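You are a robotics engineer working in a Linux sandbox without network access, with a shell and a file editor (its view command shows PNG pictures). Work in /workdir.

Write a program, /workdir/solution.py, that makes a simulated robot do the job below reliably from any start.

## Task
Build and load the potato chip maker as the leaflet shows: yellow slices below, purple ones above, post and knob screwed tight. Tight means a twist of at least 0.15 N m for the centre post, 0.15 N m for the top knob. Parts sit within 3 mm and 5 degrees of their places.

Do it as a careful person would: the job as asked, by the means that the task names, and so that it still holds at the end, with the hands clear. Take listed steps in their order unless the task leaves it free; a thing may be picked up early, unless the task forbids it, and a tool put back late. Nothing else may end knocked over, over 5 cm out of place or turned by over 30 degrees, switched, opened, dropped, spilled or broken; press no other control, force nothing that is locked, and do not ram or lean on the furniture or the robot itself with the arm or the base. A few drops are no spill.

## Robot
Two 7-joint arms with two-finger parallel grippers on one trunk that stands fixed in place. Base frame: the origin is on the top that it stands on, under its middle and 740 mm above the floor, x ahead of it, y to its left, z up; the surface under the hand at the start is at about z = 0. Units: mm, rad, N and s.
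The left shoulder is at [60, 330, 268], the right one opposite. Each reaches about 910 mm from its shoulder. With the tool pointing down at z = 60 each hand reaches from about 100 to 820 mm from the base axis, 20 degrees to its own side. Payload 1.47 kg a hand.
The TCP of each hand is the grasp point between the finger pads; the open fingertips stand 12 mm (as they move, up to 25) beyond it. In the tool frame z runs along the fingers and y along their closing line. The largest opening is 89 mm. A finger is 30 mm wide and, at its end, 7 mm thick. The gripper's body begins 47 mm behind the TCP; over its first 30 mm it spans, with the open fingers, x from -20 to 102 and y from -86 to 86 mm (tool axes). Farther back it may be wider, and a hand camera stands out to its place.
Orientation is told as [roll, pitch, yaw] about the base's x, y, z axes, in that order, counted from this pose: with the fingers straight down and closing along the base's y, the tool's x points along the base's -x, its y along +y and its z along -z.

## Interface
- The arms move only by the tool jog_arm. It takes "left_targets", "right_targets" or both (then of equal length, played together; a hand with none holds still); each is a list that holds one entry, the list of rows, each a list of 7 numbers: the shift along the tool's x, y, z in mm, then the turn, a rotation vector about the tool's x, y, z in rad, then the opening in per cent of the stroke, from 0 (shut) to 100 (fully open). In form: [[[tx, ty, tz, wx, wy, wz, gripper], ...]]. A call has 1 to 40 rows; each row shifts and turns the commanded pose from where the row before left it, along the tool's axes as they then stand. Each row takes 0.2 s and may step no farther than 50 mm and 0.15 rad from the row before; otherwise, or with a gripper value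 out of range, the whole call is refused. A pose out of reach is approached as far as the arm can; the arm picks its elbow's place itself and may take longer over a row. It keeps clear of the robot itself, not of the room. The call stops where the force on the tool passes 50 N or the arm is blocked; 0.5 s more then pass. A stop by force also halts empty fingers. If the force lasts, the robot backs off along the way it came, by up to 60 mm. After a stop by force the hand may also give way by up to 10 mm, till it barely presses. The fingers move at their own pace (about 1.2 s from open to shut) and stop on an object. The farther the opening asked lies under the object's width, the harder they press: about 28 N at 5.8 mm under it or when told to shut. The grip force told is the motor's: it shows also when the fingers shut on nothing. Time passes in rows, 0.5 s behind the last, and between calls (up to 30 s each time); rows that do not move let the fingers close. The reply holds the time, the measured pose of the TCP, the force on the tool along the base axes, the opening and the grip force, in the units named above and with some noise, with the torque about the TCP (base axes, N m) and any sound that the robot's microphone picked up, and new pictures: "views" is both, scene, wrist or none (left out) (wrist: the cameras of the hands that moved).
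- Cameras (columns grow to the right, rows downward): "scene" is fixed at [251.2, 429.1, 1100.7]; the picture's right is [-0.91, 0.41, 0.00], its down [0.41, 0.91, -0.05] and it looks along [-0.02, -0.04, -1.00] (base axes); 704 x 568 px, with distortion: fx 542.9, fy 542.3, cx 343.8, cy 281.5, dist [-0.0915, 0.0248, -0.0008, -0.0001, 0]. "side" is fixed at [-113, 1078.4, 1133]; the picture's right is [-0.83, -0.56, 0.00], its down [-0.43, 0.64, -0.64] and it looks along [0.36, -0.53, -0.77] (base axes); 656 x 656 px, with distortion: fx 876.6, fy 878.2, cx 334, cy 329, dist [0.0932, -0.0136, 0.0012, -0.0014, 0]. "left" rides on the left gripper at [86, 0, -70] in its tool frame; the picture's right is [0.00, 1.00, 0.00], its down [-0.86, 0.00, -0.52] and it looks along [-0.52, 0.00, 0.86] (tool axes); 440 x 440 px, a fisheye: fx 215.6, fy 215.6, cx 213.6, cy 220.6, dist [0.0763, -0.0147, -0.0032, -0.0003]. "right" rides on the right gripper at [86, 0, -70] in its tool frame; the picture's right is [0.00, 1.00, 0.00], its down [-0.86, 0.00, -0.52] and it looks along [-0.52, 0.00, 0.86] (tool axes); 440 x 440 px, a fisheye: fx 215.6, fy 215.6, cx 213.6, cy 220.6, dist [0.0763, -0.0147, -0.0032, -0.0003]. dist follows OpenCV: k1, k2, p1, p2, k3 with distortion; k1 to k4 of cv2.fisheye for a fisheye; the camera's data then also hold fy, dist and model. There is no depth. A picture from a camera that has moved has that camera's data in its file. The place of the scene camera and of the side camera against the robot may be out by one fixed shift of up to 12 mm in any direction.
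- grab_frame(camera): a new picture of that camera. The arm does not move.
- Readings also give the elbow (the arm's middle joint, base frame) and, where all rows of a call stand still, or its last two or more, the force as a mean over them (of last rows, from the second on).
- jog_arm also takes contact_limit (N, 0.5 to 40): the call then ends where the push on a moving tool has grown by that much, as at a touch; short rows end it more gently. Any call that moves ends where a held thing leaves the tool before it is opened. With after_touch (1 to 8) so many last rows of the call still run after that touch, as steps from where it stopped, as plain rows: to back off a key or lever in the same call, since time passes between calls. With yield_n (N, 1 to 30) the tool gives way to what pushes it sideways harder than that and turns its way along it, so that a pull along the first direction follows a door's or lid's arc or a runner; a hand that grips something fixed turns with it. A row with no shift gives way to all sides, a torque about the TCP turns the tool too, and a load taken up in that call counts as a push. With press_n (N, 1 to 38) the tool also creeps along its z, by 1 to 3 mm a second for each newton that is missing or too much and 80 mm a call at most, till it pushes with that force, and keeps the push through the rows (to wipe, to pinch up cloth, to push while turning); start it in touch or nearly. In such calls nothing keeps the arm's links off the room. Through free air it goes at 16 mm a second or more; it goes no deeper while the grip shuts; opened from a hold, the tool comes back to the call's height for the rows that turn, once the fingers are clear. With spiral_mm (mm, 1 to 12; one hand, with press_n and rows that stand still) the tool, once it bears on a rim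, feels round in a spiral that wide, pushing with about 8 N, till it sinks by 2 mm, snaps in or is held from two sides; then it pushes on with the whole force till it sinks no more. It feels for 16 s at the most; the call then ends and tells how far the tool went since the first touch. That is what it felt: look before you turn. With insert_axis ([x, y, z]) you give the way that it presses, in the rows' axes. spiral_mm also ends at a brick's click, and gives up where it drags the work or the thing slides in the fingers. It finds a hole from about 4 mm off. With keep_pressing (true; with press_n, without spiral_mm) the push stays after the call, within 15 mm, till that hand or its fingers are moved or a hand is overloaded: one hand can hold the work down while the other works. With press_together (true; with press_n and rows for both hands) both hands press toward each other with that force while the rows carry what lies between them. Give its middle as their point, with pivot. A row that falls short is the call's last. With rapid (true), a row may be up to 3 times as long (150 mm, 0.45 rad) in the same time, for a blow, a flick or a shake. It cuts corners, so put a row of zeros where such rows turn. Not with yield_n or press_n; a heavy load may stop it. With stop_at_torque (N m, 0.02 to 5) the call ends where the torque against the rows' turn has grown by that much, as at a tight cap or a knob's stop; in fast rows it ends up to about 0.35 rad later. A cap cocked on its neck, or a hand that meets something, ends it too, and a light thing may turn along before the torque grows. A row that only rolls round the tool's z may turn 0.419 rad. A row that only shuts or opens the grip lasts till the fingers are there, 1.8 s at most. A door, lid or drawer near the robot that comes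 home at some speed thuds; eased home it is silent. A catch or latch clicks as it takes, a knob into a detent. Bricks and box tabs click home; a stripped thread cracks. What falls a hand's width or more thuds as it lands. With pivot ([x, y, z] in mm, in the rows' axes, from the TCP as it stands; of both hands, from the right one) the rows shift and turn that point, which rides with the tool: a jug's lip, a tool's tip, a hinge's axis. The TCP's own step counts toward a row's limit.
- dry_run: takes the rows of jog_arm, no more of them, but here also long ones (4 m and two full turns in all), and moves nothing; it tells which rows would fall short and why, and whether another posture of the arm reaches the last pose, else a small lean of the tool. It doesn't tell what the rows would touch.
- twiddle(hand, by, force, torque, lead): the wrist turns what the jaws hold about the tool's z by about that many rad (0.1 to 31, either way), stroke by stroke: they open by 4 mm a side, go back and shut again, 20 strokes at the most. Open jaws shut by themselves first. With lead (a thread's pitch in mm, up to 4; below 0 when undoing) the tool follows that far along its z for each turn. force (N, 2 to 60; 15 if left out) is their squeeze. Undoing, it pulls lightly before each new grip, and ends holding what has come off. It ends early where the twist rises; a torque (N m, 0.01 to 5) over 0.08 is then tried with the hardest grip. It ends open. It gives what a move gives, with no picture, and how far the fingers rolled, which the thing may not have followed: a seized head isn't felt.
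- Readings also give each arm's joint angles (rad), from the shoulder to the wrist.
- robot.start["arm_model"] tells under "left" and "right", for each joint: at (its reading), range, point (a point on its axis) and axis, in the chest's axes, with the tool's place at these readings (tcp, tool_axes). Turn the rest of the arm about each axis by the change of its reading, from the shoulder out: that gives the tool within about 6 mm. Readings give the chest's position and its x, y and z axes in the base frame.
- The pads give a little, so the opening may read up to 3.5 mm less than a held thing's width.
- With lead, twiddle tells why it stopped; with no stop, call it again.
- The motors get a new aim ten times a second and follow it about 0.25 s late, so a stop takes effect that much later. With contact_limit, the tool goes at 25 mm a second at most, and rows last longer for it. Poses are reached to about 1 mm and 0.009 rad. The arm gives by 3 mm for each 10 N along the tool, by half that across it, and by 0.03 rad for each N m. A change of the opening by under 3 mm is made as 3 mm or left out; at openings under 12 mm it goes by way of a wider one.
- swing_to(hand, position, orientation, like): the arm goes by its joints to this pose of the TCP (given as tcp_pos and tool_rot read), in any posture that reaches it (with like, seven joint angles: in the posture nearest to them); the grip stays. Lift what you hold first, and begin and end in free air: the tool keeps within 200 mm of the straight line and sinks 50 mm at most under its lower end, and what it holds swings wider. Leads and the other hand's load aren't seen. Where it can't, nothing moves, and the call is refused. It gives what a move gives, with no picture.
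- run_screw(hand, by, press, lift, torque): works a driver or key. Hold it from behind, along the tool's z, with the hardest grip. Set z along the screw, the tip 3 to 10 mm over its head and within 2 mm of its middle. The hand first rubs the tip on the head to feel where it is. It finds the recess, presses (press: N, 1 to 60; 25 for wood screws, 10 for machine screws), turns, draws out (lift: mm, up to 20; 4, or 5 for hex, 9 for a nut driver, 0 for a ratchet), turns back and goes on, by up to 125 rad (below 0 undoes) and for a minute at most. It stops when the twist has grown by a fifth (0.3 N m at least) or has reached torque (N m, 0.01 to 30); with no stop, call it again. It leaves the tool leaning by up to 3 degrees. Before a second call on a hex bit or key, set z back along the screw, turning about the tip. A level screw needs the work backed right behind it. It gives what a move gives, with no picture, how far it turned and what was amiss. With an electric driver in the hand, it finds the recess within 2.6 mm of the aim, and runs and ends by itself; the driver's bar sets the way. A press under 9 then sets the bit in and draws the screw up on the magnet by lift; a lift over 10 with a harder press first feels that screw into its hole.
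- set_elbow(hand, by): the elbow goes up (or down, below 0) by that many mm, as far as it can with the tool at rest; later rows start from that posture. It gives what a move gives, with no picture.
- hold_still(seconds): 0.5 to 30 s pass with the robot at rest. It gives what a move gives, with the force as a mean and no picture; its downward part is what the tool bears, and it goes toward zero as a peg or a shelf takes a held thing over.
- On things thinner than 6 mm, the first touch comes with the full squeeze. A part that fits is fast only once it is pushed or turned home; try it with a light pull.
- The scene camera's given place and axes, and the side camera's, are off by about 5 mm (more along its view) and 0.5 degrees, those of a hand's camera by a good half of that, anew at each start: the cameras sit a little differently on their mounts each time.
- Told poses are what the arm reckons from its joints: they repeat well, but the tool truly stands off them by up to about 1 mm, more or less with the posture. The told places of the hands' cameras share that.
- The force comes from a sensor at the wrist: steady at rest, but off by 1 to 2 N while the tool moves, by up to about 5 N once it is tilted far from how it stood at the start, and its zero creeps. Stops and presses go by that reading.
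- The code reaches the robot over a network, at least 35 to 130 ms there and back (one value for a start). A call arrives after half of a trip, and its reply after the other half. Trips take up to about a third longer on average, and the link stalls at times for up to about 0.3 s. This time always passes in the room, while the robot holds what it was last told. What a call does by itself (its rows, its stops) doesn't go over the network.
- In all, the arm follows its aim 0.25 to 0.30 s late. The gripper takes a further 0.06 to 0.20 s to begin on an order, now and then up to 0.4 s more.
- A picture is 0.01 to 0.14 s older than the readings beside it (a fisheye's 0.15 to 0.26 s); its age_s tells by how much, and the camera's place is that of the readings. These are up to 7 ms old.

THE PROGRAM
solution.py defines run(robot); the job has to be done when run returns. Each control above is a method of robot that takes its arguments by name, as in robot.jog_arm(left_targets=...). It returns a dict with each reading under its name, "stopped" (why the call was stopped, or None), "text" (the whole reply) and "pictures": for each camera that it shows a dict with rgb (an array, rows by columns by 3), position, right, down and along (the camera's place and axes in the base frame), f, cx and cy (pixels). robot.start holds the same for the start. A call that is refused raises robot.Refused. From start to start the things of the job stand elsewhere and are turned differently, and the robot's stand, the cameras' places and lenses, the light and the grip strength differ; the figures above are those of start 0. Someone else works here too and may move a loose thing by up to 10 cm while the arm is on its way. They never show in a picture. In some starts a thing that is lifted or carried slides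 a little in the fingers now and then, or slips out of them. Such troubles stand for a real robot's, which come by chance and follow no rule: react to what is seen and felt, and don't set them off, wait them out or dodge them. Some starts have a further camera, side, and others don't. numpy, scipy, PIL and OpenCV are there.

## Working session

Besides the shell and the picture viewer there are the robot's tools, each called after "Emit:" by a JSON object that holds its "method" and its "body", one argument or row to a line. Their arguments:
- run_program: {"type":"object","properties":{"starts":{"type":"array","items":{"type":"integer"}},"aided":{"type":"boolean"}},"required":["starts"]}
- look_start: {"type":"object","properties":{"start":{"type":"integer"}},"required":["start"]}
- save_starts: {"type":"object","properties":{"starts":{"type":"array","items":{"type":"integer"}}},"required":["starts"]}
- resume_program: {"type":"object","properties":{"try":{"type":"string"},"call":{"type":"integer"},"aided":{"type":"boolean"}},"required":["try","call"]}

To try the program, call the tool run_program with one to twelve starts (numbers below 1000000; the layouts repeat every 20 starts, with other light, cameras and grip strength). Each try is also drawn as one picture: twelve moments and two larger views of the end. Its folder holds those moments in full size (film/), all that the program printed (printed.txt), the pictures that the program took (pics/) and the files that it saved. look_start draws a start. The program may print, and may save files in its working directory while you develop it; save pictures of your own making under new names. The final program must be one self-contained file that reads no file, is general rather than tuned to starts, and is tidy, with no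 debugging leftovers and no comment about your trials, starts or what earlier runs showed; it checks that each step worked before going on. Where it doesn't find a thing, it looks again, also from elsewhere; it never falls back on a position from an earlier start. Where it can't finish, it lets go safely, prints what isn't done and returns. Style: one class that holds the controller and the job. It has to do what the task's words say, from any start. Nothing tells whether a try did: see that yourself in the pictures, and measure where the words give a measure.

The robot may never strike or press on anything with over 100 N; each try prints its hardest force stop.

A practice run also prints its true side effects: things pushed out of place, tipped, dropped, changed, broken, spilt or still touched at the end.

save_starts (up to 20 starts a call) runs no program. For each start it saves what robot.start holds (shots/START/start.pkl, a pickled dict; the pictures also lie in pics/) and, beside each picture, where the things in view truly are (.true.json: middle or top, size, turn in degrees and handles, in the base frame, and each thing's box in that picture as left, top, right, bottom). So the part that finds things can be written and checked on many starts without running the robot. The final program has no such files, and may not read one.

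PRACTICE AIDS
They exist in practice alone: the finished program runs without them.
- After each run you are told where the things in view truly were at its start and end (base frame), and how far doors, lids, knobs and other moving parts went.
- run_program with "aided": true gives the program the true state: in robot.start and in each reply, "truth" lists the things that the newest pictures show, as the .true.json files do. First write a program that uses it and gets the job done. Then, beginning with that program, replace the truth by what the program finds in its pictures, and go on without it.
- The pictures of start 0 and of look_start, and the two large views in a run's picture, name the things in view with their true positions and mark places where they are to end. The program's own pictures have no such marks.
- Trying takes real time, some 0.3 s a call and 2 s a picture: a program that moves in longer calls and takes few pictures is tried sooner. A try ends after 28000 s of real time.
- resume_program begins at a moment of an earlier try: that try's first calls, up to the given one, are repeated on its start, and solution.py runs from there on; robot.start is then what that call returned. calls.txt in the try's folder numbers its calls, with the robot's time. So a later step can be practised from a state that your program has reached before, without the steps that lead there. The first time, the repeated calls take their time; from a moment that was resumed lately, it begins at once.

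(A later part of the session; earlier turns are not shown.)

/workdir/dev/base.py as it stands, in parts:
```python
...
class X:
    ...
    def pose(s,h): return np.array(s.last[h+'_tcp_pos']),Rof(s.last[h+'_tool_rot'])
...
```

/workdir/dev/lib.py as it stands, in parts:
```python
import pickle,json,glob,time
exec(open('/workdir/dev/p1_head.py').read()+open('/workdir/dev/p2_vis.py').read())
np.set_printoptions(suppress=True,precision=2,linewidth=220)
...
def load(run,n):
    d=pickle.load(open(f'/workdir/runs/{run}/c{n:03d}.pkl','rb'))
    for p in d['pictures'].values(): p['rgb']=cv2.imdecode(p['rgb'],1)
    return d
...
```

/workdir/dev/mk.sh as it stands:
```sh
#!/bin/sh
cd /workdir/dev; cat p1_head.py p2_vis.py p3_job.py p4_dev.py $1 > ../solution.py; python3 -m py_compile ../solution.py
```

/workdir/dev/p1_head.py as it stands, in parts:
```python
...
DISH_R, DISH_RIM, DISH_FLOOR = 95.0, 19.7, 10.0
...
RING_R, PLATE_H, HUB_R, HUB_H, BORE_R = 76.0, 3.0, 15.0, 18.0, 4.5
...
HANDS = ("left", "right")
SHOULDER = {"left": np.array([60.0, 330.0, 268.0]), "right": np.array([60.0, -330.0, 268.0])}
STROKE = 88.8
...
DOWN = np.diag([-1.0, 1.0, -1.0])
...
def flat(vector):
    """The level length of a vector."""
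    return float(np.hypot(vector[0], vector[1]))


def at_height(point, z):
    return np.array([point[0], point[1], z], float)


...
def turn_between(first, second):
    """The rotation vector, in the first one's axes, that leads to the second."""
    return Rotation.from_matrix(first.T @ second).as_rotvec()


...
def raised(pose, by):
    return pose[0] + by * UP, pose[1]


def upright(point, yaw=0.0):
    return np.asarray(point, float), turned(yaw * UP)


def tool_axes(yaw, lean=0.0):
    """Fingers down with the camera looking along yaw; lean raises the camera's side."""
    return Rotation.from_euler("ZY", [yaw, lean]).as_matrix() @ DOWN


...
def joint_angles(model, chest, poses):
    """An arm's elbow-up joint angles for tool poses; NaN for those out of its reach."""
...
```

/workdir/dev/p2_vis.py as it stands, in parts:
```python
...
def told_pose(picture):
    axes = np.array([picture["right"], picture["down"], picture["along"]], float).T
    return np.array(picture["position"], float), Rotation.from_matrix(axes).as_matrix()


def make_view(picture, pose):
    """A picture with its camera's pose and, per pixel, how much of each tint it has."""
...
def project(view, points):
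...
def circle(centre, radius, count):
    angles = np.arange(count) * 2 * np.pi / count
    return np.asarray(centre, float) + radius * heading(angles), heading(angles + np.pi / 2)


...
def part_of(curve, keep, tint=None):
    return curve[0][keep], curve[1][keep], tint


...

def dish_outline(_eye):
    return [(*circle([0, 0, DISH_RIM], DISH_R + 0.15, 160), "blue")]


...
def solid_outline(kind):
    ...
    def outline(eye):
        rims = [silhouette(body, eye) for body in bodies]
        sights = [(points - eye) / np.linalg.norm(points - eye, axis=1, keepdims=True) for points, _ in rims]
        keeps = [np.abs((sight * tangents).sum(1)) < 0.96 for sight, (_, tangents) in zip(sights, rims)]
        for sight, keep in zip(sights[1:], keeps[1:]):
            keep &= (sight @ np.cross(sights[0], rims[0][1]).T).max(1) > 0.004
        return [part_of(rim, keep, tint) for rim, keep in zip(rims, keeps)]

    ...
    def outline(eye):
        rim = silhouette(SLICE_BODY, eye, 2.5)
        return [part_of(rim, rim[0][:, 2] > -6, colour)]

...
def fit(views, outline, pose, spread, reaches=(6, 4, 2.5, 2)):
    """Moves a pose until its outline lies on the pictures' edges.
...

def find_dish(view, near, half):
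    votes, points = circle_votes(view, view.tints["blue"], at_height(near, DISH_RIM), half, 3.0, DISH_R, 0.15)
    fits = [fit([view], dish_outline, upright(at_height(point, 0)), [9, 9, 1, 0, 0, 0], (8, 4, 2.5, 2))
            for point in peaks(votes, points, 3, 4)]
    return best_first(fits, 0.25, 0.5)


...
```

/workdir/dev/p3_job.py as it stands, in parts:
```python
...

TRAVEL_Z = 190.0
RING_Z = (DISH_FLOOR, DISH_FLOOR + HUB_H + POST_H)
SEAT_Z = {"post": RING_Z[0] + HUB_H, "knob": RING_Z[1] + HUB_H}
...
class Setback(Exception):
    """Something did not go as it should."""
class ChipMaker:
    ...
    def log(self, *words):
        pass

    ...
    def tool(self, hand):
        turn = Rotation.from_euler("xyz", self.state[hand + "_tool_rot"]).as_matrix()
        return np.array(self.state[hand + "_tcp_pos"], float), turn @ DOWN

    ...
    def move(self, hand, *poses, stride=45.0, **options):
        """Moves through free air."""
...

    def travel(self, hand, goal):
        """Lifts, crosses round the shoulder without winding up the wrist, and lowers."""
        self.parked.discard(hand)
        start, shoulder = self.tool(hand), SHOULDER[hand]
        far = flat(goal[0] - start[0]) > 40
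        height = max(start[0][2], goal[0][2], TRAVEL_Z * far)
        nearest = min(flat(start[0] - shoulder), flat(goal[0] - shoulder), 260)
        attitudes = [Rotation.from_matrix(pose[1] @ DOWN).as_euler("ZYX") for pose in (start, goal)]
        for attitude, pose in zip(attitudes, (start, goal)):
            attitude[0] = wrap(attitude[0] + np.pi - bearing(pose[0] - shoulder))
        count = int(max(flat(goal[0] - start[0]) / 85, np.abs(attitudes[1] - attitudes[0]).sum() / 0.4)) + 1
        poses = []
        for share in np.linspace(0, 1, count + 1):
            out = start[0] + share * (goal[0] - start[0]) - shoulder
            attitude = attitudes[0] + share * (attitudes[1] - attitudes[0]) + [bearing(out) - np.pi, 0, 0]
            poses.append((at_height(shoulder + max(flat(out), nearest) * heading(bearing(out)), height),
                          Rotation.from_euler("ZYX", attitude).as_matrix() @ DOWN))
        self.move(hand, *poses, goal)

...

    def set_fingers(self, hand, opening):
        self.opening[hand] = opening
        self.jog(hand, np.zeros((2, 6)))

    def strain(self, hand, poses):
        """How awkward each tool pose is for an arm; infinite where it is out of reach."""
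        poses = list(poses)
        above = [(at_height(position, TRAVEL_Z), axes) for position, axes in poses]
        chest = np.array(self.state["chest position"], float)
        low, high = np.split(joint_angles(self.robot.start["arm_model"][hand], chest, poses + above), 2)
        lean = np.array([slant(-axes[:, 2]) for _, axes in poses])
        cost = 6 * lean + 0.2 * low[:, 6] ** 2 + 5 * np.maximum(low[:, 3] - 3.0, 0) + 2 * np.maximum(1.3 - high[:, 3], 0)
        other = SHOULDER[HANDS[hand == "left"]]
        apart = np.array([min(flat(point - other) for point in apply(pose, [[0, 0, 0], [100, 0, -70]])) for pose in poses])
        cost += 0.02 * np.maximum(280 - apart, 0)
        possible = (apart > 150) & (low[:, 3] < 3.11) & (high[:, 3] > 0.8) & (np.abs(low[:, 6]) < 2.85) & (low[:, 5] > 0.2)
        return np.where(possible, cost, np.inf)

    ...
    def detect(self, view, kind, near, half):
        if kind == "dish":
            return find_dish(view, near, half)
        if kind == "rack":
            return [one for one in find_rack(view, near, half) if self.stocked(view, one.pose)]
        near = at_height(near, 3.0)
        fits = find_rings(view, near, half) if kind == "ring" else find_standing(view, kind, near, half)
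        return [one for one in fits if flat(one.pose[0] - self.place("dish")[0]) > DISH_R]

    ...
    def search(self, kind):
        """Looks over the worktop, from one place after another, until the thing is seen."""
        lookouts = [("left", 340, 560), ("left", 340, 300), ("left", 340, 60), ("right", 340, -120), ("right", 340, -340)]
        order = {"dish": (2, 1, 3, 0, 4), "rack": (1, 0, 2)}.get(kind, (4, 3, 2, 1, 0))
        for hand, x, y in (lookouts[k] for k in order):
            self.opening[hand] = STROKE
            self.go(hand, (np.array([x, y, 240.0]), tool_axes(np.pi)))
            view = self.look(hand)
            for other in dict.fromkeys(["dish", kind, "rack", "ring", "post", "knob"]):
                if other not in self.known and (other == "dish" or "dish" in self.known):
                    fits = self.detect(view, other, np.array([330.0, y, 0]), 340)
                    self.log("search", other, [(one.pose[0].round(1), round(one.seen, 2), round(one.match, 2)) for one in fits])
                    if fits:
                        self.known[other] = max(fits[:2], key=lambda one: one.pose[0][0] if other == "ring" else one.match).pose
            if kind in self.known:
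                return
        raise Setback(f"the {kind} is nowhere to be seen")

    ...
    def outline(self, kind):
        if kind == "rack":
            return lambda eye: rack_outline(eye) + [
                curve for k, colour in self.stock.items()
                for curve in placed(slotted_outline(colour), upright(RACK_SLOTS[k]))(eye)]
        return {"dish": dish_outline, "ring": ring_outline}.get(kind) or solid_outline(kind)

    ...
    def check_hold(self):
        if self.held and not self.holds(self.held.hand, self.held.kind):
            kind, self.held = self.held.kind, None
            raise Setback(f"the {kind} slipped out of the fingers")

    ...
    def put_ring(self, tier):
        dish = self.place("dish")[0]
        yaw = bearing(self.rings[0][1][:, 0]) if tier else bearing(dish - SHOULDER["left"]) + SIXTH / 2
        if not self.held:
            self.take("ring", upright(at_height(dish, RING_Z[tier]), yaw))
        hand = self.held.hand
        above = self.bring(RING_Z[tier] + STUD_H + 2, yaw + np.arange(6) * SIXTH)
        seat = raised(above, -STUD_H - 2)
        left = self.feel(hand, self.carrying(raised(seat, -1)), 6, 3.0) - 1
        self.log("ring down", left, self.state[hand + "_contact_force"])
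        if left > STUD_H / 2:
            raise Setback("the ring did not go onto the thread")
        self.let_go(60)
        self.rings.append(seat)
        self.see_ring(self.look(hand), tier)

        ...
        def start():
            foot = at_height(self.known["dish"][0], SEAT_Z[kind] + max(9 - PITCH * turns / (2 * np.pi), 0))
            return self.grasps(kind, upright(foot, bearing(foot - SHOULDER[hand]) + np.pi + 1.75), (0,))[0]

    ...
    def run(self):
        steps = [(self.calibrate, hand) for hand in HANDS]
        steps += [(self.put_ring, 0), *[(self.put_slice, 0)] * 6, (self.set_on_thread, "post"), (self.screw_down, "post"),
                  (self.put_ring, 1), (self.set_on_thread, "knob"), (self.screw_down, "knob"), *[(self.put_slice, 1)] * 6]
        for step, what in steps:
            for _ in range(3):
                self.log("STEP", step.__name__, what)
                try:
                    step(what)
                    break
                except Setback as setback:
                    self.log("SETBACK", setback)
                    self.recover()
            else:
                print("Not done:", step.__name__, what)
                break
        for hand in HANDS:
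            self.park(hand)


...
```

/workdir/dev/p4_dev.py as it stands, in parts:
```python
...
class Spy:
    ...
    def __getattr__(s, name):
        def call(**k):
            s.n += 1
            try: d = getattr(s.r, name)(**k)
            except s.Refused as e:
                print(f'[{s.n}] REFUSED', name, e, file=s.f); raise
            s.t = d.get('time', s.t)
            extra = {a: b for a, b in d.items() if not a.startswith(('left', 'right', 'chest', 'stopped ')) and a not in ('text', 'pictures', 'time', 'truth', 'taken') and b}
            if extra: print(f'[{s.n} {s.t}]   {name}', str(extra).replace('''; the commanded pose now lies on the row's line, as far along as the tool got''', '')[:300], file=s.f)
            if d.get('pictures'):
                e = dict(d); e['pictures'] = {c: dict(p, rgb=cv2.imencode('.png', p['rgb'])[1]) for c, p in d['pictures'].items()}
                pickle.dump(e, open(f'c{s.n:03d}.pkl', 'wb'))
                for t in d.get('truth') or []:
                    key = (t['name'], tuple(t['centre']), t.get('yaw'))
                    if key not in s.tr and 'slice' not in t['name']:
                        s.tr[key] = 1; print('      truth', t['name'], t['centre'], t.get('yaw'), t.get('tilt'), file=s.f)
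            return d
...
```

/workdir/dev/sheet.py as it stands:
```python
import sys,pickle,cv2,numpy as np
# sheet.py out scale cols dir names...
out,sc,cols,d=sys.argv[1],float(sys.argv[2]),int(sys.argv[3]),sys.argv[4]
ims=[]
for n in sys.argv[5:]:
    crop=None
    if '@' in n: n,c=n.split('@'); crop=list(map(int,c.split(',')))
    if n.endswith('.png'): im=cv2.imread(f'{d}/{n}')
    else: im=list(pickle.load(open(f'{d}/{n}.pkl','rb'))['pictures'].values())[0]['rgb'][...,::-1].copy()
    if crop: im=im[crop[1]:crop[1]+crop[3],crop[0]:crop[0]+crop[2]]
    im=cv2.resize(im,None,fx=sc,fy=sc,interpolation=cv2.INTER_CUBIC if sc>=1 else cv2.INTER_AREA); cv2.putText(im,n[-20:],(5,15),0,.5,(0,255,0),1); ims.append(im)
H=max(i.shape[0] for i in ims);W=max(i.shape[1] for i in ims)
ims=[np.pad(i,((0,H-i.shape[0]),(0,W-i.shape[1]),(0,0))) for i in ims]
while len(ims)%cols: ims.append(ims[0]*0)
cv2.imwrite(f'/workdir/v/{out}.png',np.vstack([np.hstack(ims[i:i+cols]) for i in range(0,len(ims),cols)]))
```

```bash
cd /workdir; for d in runs/009_*; do echo $d; grep -E 'SETBACK|again|short|Error|sound|REFUSED|line [0-9]' $d/log.txt | cut -c1-200; done
```

```text
runs/009_start0
[190 370.3] again dish []
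[190 370.3] SETBACK the dish is not where it was
[192 374.2] SETBACK the knob slipped out of the fingers
[210 413.0] SETBACK the knob is nowhere to be seen
runs/009_start1
[189 366.6] again dish []
[189 366.6] SETBACK the dish is not where it was
[191 370.7] SETBACK the knob slipped out of the fingers
[209 408.4] SETBACK the knob is nowhere to be seen
runs/009_start2
[90 176.4] see ring again 0 [326.6 -30.8  10.3] 36.1 0.61 0.67 0.51
[198 389.8] again dish []
[198 389.8] SETBACK the dish is not where it was
[209 418.6] again dish []
[209 418.6] SETBACK the dish is not where it was
[220 447.7] again dish []
[220 447.7] SETBACK the dish is not where it was
runs/009_start3
[156 281.9] again dish []
[156 281.9] SETBACK the dish is not where it was
[175 320.9] SETBACK the ring is nowhere to be seen
[191 355.4] SETBACK the ring is nowhere to be seen
runs/009_start5
[88 168.9] see ring again 0 [282.2 147.5  10. ] 52.2 0.67 0.71 0.44
[103 195.0] see ring again 0 [281.4 147.1   9.8] 51.0 0.67 0.66 0.45
[191 371.5] again dish [(array([280.9, 147.7,   0.2]), 0.83, 0.51)]
[198 383.9] again dish []
[198 383.9] SETBACK the dish is not where it was
[212 422.7] again dish []
[212 422.7] SETBACK the dish is not where it was
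[213 427.6] SETBACK stopped in row 18 (right hand): the arm was blocked (forearm on something outside); the commanded pose is now the measured one
  File "solution.py", line 1073, in run
  File "solution.py", line 1037, in run
  File "solution.py", line 650, in park
  File "solution.py", line 645, in travel
  File "solution.py", line 607, in move
runs/009_start6
[205 390.5] again dish []
[205 390.5] SETBACK the dish is not where it was
[216 417.9] again dish []
[216 417.9] SETBACK the dish is not where it was
[227 444.9] again dish []
[227 444.9] SETBACK the dish is not where it was
runs/009_start7
[197 377.5] again dish []
[197 377.5] SETBACK the dish is not where it was
[208 404.7] again dish []
[208 404.7] SETBACK the dish is not where it was
[219 431.8] again dish []
[219 431.8] SETBACK the dish is not where it was
runs/009_start8
[191 383.1] again dish [(array([330.2,  -1.8,   0.4]), 0.82, 0.52)]
[197 395.0] again dish []
[197 395.0] SETBACK the dish is not where it was
[201 403.1] again dish []
[201 403.1] SETBACK the dish is not where it was
[205 411.7] again dish []
[205 411.7] SETBACK the dish is not where it was
```

```bash
cd /workdir && sed -n '/STEP set_on_thread post/,$p' runs/009_start3/log.txt | grep -v tints | head -40 | cut -c1-230; echo; sed -n '/STEP set_on_thread post/,$p' runs/009_start5/log.txt | grep -v tints | cut -c1-230 | head -90
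```

```text
[107 186.6] STEP set_on_thread post
[111 195.3] confirm post [ 345.5 -197.5    4.1] 0.0 1.0 0.85
[115 200.2] grab post left miss [0.4 0.3 0.5] [-1.494, -0.775, 2.416, 1.63, 0.602, 0.972, -0.333]
[116 201.7] width 26.7 26.1 [-0.1, -0.7, -0.1]
      truth centre post [284.0, 331.0, 109.0] 151.0 1
[119 208.0] still 0.66
[119 208.0] in hand post [-1.3 -0.2  0.9] [-0.7  1.2 -0. ] 0.71 0.74
[119 208.0] confirm dish [283.2 331.4   0.2] 0.0 0.77 0.93
[121 211.9]   jog_arm {'stopped': "stopped in row 10 (left hand): the force on the tool changed by as much as was asked"}
[121 211.9] on thread 8.95 [-0.5, -1.3, 0.4] [0.05, 0.03, 0.01]
[123 215.1] STEP screw_down post
      truth centre post [284.0, 331.0, 82.0] 151.0 0
[125 219.8] confirm dish [283.5 329.9   0.1] 0.0 1.0 1.0
[125 219.8] stands [283.86 329.98  36.41] 1.0 0.78
[128 227.2] grip [283.7 330.4  95.6] 26.7 [0.9, -0.7, -0.4] [0.14, -0.01, -0.02]
[129 230.1]   jog_arm {'stopped': "stopped in row 12 (left hand): the arm was blocked (arm near the robot's body); the commanded pose is now the measured one", 'stops so far': 1}
[129 230.1] stroke 2.54 [283.7 331.3  94.6] [0.4, -0.3, 0.3] [0.06, 0.05, 0.0] [-2.367, 1.019, 2.203, 2.988, -0.876, 1.119, -0.145]
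[130 231.5]   jog_arm {'stops so far': 1}
[131 232.6]   jog_arm {'stops so far': 1}
[132 234.4]   jog_arm {'stops so far': 1}
[133 235.1]   jog_arm {'stops so far': 1}
      truth drip dish [284.0, 331.0, 21.0] -133.0 0
      truth centre post [284.0, 331.0, 80.0] 5.0 0
[133 235.1] confirm dish [283.8 332.1   0.2] 0.0 1.0 0.84
[133 235.1] stands [283.66 332.14  34.41] 1.0 0.88
[133 235.1] see ring 0 [284.9 332.5  10. ] 30.5 1.0 0.77 0.7
[133 235.1] STEP put_ring 1
[134 240.1]   jog_arm {'stops so far': 1}
[135 241.9]   jog_arm {'stops so far': 1}
[136 244.0]   jog_arm {'stops so far': 1}
[137 248.0]   jog_arm {'stops so far': 1}
[138 248.7]   jog_arm {'stops so far': 1}
[138 248.7] search ring [(array([ 178.7, -158.6,    2.4]), 0.76, 0.87)]
[138 248.7] search post []
[139 253.1]   jog_arm {'stops so far': 1}
[140 254.9]   jog_arm {'stops so far': 1}
[141 256.6]   jog_arm {'stops so far': 1}
[142 262.4]   jog_arm {'stops so far': 1}
[143 263.2]   jog_arm {'stops so far': 1}
[143 263.2] confirm ring [ 179.7 -160.3    4.3] -28.9 0.86 0.89

[103 195.0] STEP set_on_thread post
[110 214.0] confirm post [ 396.5 -258.4    3.2] 0.0 1.0 0.93
[112 217.4] grab post right miss [-0.2 -0.1 -0.6] [0.421, -0.082, -0.216, 2.693, -0.038, 0.532, 0.241]
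[113 218.9] width 26.9 27.9 [0.3, -0.2, 0.7]
      truth centre post [281.0, 147.0, 109.0] 147.0 0
[116 224.5] still 0.74
[116 224.5] in hand post [-0.9 -0.  -0.5] [0.  2.1 0. ] 0.72 0.87
[116 224.5] confirm dish [280.8 148.1  -0. ] 0.0 0.78 0.85
[118 228.0]   jog_arm {'stopped': "stopped in row 9 (right hand): the force on the tool changed by as much as was asked"}
[118 228.0] on thread 8.63 [-0.4, -3.0, 1.8] [0.08, 0.02, 0.02]
[120 231.1] STEP screw_down post
      truth drip dish [282.0, 148.0, 21.0] 54.0 0
      truth centre post [282.0, 148.0, 82.0] 147.0 0
[122 235.9] confirm dish [280.5 147.6  -0.1] 0.0 1.0 0.97
[122 235.9] stands [280.4  147.73  38.02] 1.0 0.93
[127 244.6] grip [280.5 147.7  94.5] 26.9 [0.5, 1.1, 0.7] [0.05, 0.03, 0.01]
[128 248.0] stroke 3.5 [281.7 147.3  92.9] [2.5, -1.2, 6.6] [-0.11, 0.13, 0.03] [1.255, 0.36, -0.127, 1.988, 0.063, 0.798, 1.702]
[134 256.0] grip [280.3 147.7  94.3] 26.9 [0.4, -0.1, 1.0] [0.04, 0.06, 0.03]
[135 259.3] stroke 7.0 [282.  147.   92.4] [1.8, -2.1, 5.9] [-0.3, 0.08, 0.04] [1.211, 0.358, -0.079, 1.993, 0.031, 0.792, 1.728]
[139 265.9] grip [280.8 147.5  92.4] 26.9 [1.9, 1.3, 0.6] [0.05, 0.05, 0.0]
[140 269.2] stroke 10.5 [281.2 147.5  90.5] [2.7, -0.9, 4.0] [0.21, 0.11, 0.03] [1.169, 0.36, -0.035, 1.993, 0.016, 0.787, 1.737]
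[144 275.6] grip [280.8 147.4  90.2] 26.3 [0.6, 1.6, 0.9] [0.04, 0.01, 0.01]
[145 278.9] stroke 14.0 [281.4 147.   88.1] [0.7, -0.9, 4.2] [0.26, 0.12, 0.03] [1.119, 0.363, 0.017, 1.995, -0.007, 0.782, 1.758]
[150 285.8] grip [279.8 147.6  89. ] 26.3 [-0.4, -1.6, 1.2] [-0.03, 0.09, 0.0]
[151 289.2] stroke 17.5 [282.  146.5  87.2] [1.1, -4.6, 5.9] [-0.02, 0.13, 0.03] [1.082, 0.365, 0.056, 1.997, -0.028, 0.778, 1.768]
[155 295.5] grip [280.3 147.7  86.5] 26.9 [0.1, -0.7, 0.6] [0.01, 0.04, -0.01]
[156 302.6]   jog_arm {'stopped': 'stopped in row 33 (right hand): the torque grew by the amount asked; the commanded pose is now the measured one'}
[156 302.6] stroke 18.96 [281.3 147.6  85.8] [-0.2, -0.6, 0.7] [-0.13, -0.16, -0.26] [0.761, 0.403, 0.401, 1.984, -0.215, 0.799, -0.136]
      truth slotted ring [282.0, 146.0, 19.0] -67.0 0
      truth centre post [281.0, 147.0, 73.0] 141.0 0
[160 307.7] confirm dish [280.7 147.6  -0.1] 0.0 0.99 0.98
[160 307.7] stands [280.8  147.55  27.96] 1.0 0.83
[160 307.7] see ring 0 [281.7 147.1   9.9] 52.3 1.0 0.73 0.65
[160 307.7] STEP put_ring 1
[162 312.5] search ring [(array([ 233. , -206. ,    2.8]), 1.0, 0.74)]
[162 312.5] search post []
[167 327.4] confirm ring [ 234.6 -208.6    4.3] 26.3 0.86 0.78
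[169 330.5] grab ring left miss [-0.3 -0.8  0.3] [-1.166, -0.789, 2.299, 1.792, 0.737, 0.902, -0.318]
[170 331.9] width 28.8 28.3 [0.1, -0.3, -0.3]
      truth slotted ring [281.0, 147.0, 147.0] -67.0 0
[173 337.3] still 0.94
[173 337.3] in hand ring [ 0.2 -0.  -0.2] [ 0.1 -0.3 -0.2] 0.72 0.94
[173 337.3] confirm dish [281.9 147.    0. ] 0.0 0.36 1.0
[175 341.4]   jog_arm {'stopped': "stopped in row 12 (left hand): the force on the tool changed by as much as was asked"}
[175 341.4] ring down 0.09 [0.6, -0.4, -0.2]
      truth slotted ring [282.0, 147.0, 95.0] -67.0 0
      truth centre post [281.0, 147.0, 72.0] 141.0 0
[178 345.0] see ring 1 [282.  147.1  86.2] 52.7 0.88 0.89 0.85
[178 345.0] STEP set_on_thread knob
[185 362.1] confirm knob [227.5 -77.8   3.3] 0.0 1.0 0.98
[187 365.3] grab knob right miss [-0.1 -0.2  0.4] [0.321, -0.131, 0.712, 2.838, 0.215, 0.414, -0.211]
[188 366.8] width 27.7 28.0 [-0.1, -0.4, 0.5]
[191 371.5] still 0.49
[191 371.5] in hand knob [-0. -0. -1.] [ 0.  -0.4  0. ] 0.45 0.98
[191 371.5] confirm dish [281.  147.7   0. ] 0.0 0.83 0.5
[191 371.5] again dish [(array([280.9, 147.7,   0.2]), 0.83, 0.51)]
[194 376.4]   jog_arm {'stopped': "stopped in row 12 (right hand): the force on the tool changed by as much as was asked"}
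[194 376.4] on thread 7.32 [0.7, 0.5, 0.7] [-0.04, 0.07, 0.01]
[196 379.1] STEP screw_down knob
[198 383.9] confirm dish [280.  147.4   0. ] 0.0 1.0 0.45
[198 383.9] again dish []
[198 383.9] SETBACK the dish is not where it was
[198 383.9] STEP screw_down knob
[203 400.3] search dish []
[205 403.3] search dish []
[210 415.2] search dish [(array([282.5, 147.4,  -0.4]), 1.0, 0.53)]
[210 415.2] search ring []
[210 415.2] search post []
[210 415.2] search knob []
[212 422.7] confirm dish [280.2 147.7   0. ] 0.0 1.0 0.44
[212 422.7] again dish []
[212 422.7] SETBACK the dish is not where it was
[212 422.7] STEP screw_down knob
[213 427.6]   jog_arm {'stopped': 'stopped in row 18 (right hand): the arm was blocked (forearm on something outside); the commanded pose is now the measured one', 'stops so far': 1}
[213 427.6] SETBACK stopped in row 18 (right hand): the arm was blocked (forearm on something outside); the commanded pose is now the measured one
[214 429.7]   jog_arm {'stopped': 'stopped in row 4 (right hand): the arm was blocked (forearm on something outside); the commanded pose is now the measured one', 'hardest press of base, trunk or arm so far': '39 N', 'stops so far
Traceback (most recent call last):
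  File "solution.py", line 1073, in run
    try: job.run()
         ~~~~~~~^^
  File "solution.py", line 1037, in run
    self.park(hand)
    ~~~~~~~~~^^^^^^
  File "solution.py", line 650, in park
    self.travel(hand, pose)
    ~~~~~~~~~~~^^^^^^^^^^^^
  File "solution.py", line 645, in travel
    self.move(hand, *poses, goal)
    ~~~~~~~~~^^^^^^^^^^^^^^^^^^^^
  File "solution.py", line 607, in move
```

View /workdir/runs/009_start5/film.png

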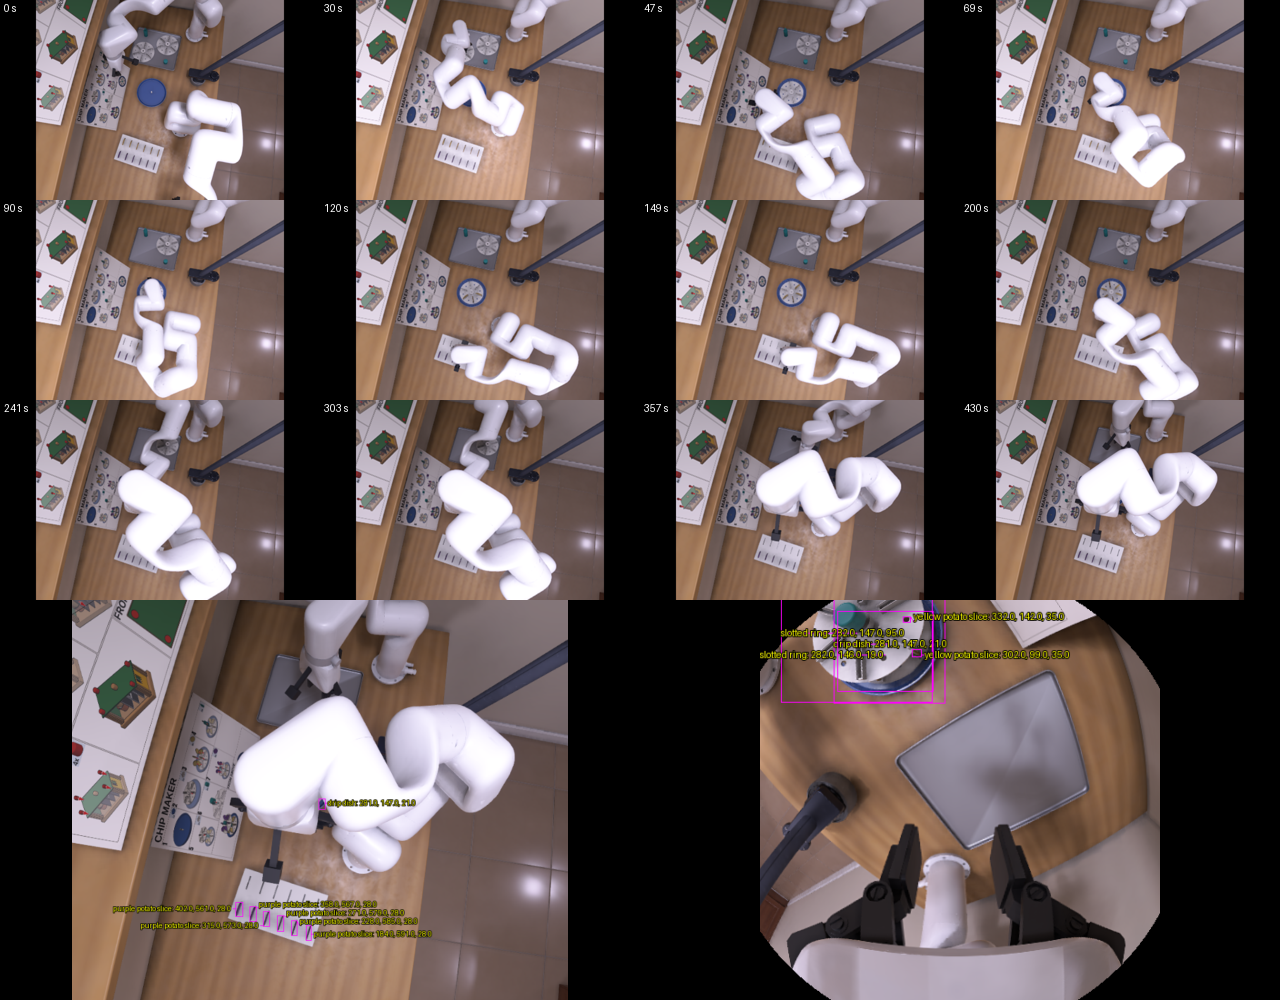

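```bash
cd /workdir && python3 dev/sheet.py a 1.0 2 shots 3/pics/000_side.png 3/pics/000_scene.png 13/pics/000_side.png 13/pics/000_scene.png
```

```text
(no output)
```

View /workdir/v/a.png

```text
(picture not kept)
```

```bash
cd /workdir && cat > dev/t6.py <<'EOF'
from lib import *
from scipy.optimize import least_squares
for s,side,scene in ((3,(250,164),(580,130)),(13,(100,139),(350,461))):
    d=pickle.load(open(f'/workdir/shots/{s}/start.pkl','rb')); V={c:make_view(d['pictures'][c],told_pose(d['pictures'][c])) for c in ('side','scene')}
    f=lambda x:np.r_[project(V['side'],[x[0],x[2],x[1]])-side,project(V['scene'],[x[0],x[3],x[1]])-scene]
    print(s,least_squares(f,[450,700,500,200]).x)
    for px in ((570,354),) if s==3 else ((627,298),): print('table corner',least_squares(lambda x:project(V['side'],[x[0],x[1],0])-px,[0,-400]).x)
EOF
cd dev; python3 t6.py; grep -h -A3 swing ../runs/00[2-5]*/printed.txt ../runs/00[2-5]*/calls.txt | head -20 | cut -c1-200
```

```text
3 [414.43 676.96 541.49 223.11]
table corner [-166.83 -431.01]
13 [470.27 695.99 595.44  88.28]
table corner [ -83.07 -640.9 ]
29 29.9 s swing_to
30 30.0 s grab_frame
31 30.2 s grab_frame
32 31.7 s jog_arm
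--
47 56.0 s swing_to
```

```bash
cd /workdir && python3 - <<'EOF'
p=open('/workdir/dev/p2_vis.py').read()
p=p.replace('''def dish_outline(_eye):
    return [(*circle([0, 0, DISH_RIM], DISH_R + 0.15, 160), "blue")]
''','''def dish_outline(eye, covers=()):
    """The dish's rim, without what ring-wide things hide at the heights in covers."""
    rim = circle([0, 0, DISH_RIM], DISH_R + 0.15, 160)
    keep = np.ones(160, bool)
    for z in covers:
        crossing = rim[0] + (eye - rim[0]) * (z - DISH_RIM) / (eye[2] - DISH_RIM)
        keep &= np.hypot(crossing[:, 0], crossing[:, 1]) > RING_R + 3
    return [part_of(rim, keep, "blue")]
''')
p=p.replace("def find_dish(view, near, half):","def find_dish(view, outline, near, half):").replace("fit([view], dish_outline, upright(at_height(point, 0))","fit([view], outline, upright(at_height(point, 0))")
open('/workdir/dev/p2_vis.py','w').write(p)

p=open('/workdir/dev/p3_job.py').read()
p=p.replace("find_dish(view, near, half)","find_dish(view, self.outline(kind), near, half)")
p=p.replace('''        return {"dish": dish_outline, "ring": ring_outline}.get(kind) or solid_outline(kind)''','''        if kind == "dish":
            return partial(dish_outline, covers=RING_Z[1:len(self.rings)])
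        return ring_outline if kind == "ring" else solid_outline(kind)''')
a=p.index("    def travel"); b=p.index("    def set_fingers")
p=p[:a]+'''    def postures(self, hand, poses):
        return joint_angles(self.robot.start["arm_model"][hand], np.array(self.state["chest position"], float), poses)

    def swing(self, hand, pose):
        """Goes by the joints, so that the arm arrives with its elbow up."""
        posture = self.postures(hand, [pose])[0]
        if np.isnan(posture).any():
            raise Setback(f"the {hand} arm cannot reach")
        self.state = self.robot.swing_to(hand=hand, position=pose[0].tolist(), like=posture.tolist(),
                                         orientation=Rotation.from_matrix(pose[1] @ DOWN).as_euler("xyz").tolist())
        if np.abs(posture - self.state[hand + "_joint angles"]).max() > 0.15:
            self.log("posture", posture, self.state[hand + "_joint angles"])
        self.check_hold()
        if self.state["stopped"]:
            raise Setback(self.state["stopped"])

    def travel(self, hand, goal):
        """Lifts, swings across above everything on the worktop, and lowers."""
        start = self.tool(hand)
        if flat(goal[0] - start[0]) > 15 or np.linalg.norm(turn_between(start[1], goal[1])) > 0.2:
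            if start[0][2] < TRAVEL_Z - 5:
                self.move(hand, (at_height(start[0], TRAVEL_Z), start[1]))
            self.swing(hand, (at_height(goal[0], max(goal[0][2], TRAVEL_Z)), goal[1]))
        if np.linalg.norm(goal[0] - self.tool(hand)[0]) > 3:
            self.move(hand, goal)

    def park(self, hand):
        if hand not in self.parked:
            self.travel(hand, HOME[hand])
            self.parked.add(hand)
            self.swing(hand, raised(HOME[hand], 280))

    def go(self, hand, goal):
        self.park(HANDS[hand == "left"])
        if hand in self.parked:
            self.swing(hand, HOME[hand])
            self.parked.discard(hand)
        self.travel(hand, goal)

'''+p[b:]
p=p.replace("TRAVEL_Z = 190.0\n",'''TRAVEL_Z = 200.0
HOME = {hand: (SHOULDER[hand] + [210, 0, -18], tool_axes(-np.sign(SHOULDER[hand][1]) * np.pi / 2)) for hand in HANDS}
''')
p=p.replace('''        chest = np.array(self.state["chest position"], float)
        low, high = np.split(joint_angles(self.robot.start["arm_model"][hand], chest, poses + above), 2)
''','''        low, high = np.split(self.postures(hand, poses + above), 2)
''')
p=p.replace('''        cost += 0.02 * np.maximum(280 - apart, 0)
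''','''        elbow_out = -298 * np.sin(high[:, 1] + 0.18) * np.sin(high[:, 0])
        cost += 0.02 * np.maximum(280 - apart, 0) + 0.05 * np.maximum(elbow_out - 20, 0) * (hand == "right")
''')
p=p.replace('''            self.opening[hand] = STROKE
            self.go(hand, (np.array''','''            if not self.held:
                self.opening[hand] = STROKE
            self.go(hand, (np.array''')
p=p.replace("except Setback as setback","except (Setback, self.robot.Refused) as setback")
open('/workdir/dev/p3_job.py','w').write(p)
p=open('/workdir/dev/p4_dev.py').read()
p=p.replace("'stopped '))","'stopped ', 'stops so'))")
open('/workdir/dev/p4_dev.py','w').write(p)
EOF
dev/mk.sh; cat > dev/ev.sh <<'EOF'
#!/bin/sh
cd /workdir; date; for d in runs/$1_*; do echo $d; grep -E "SETBACK|again|short|Error|sound|REFUSED|posture|hardest|blocked$2" $d/log.txt | cut -c1-200 | head -${3:-14}; done
EOF
chmod +x dev/ev.sh
```

```text
(no output)
```

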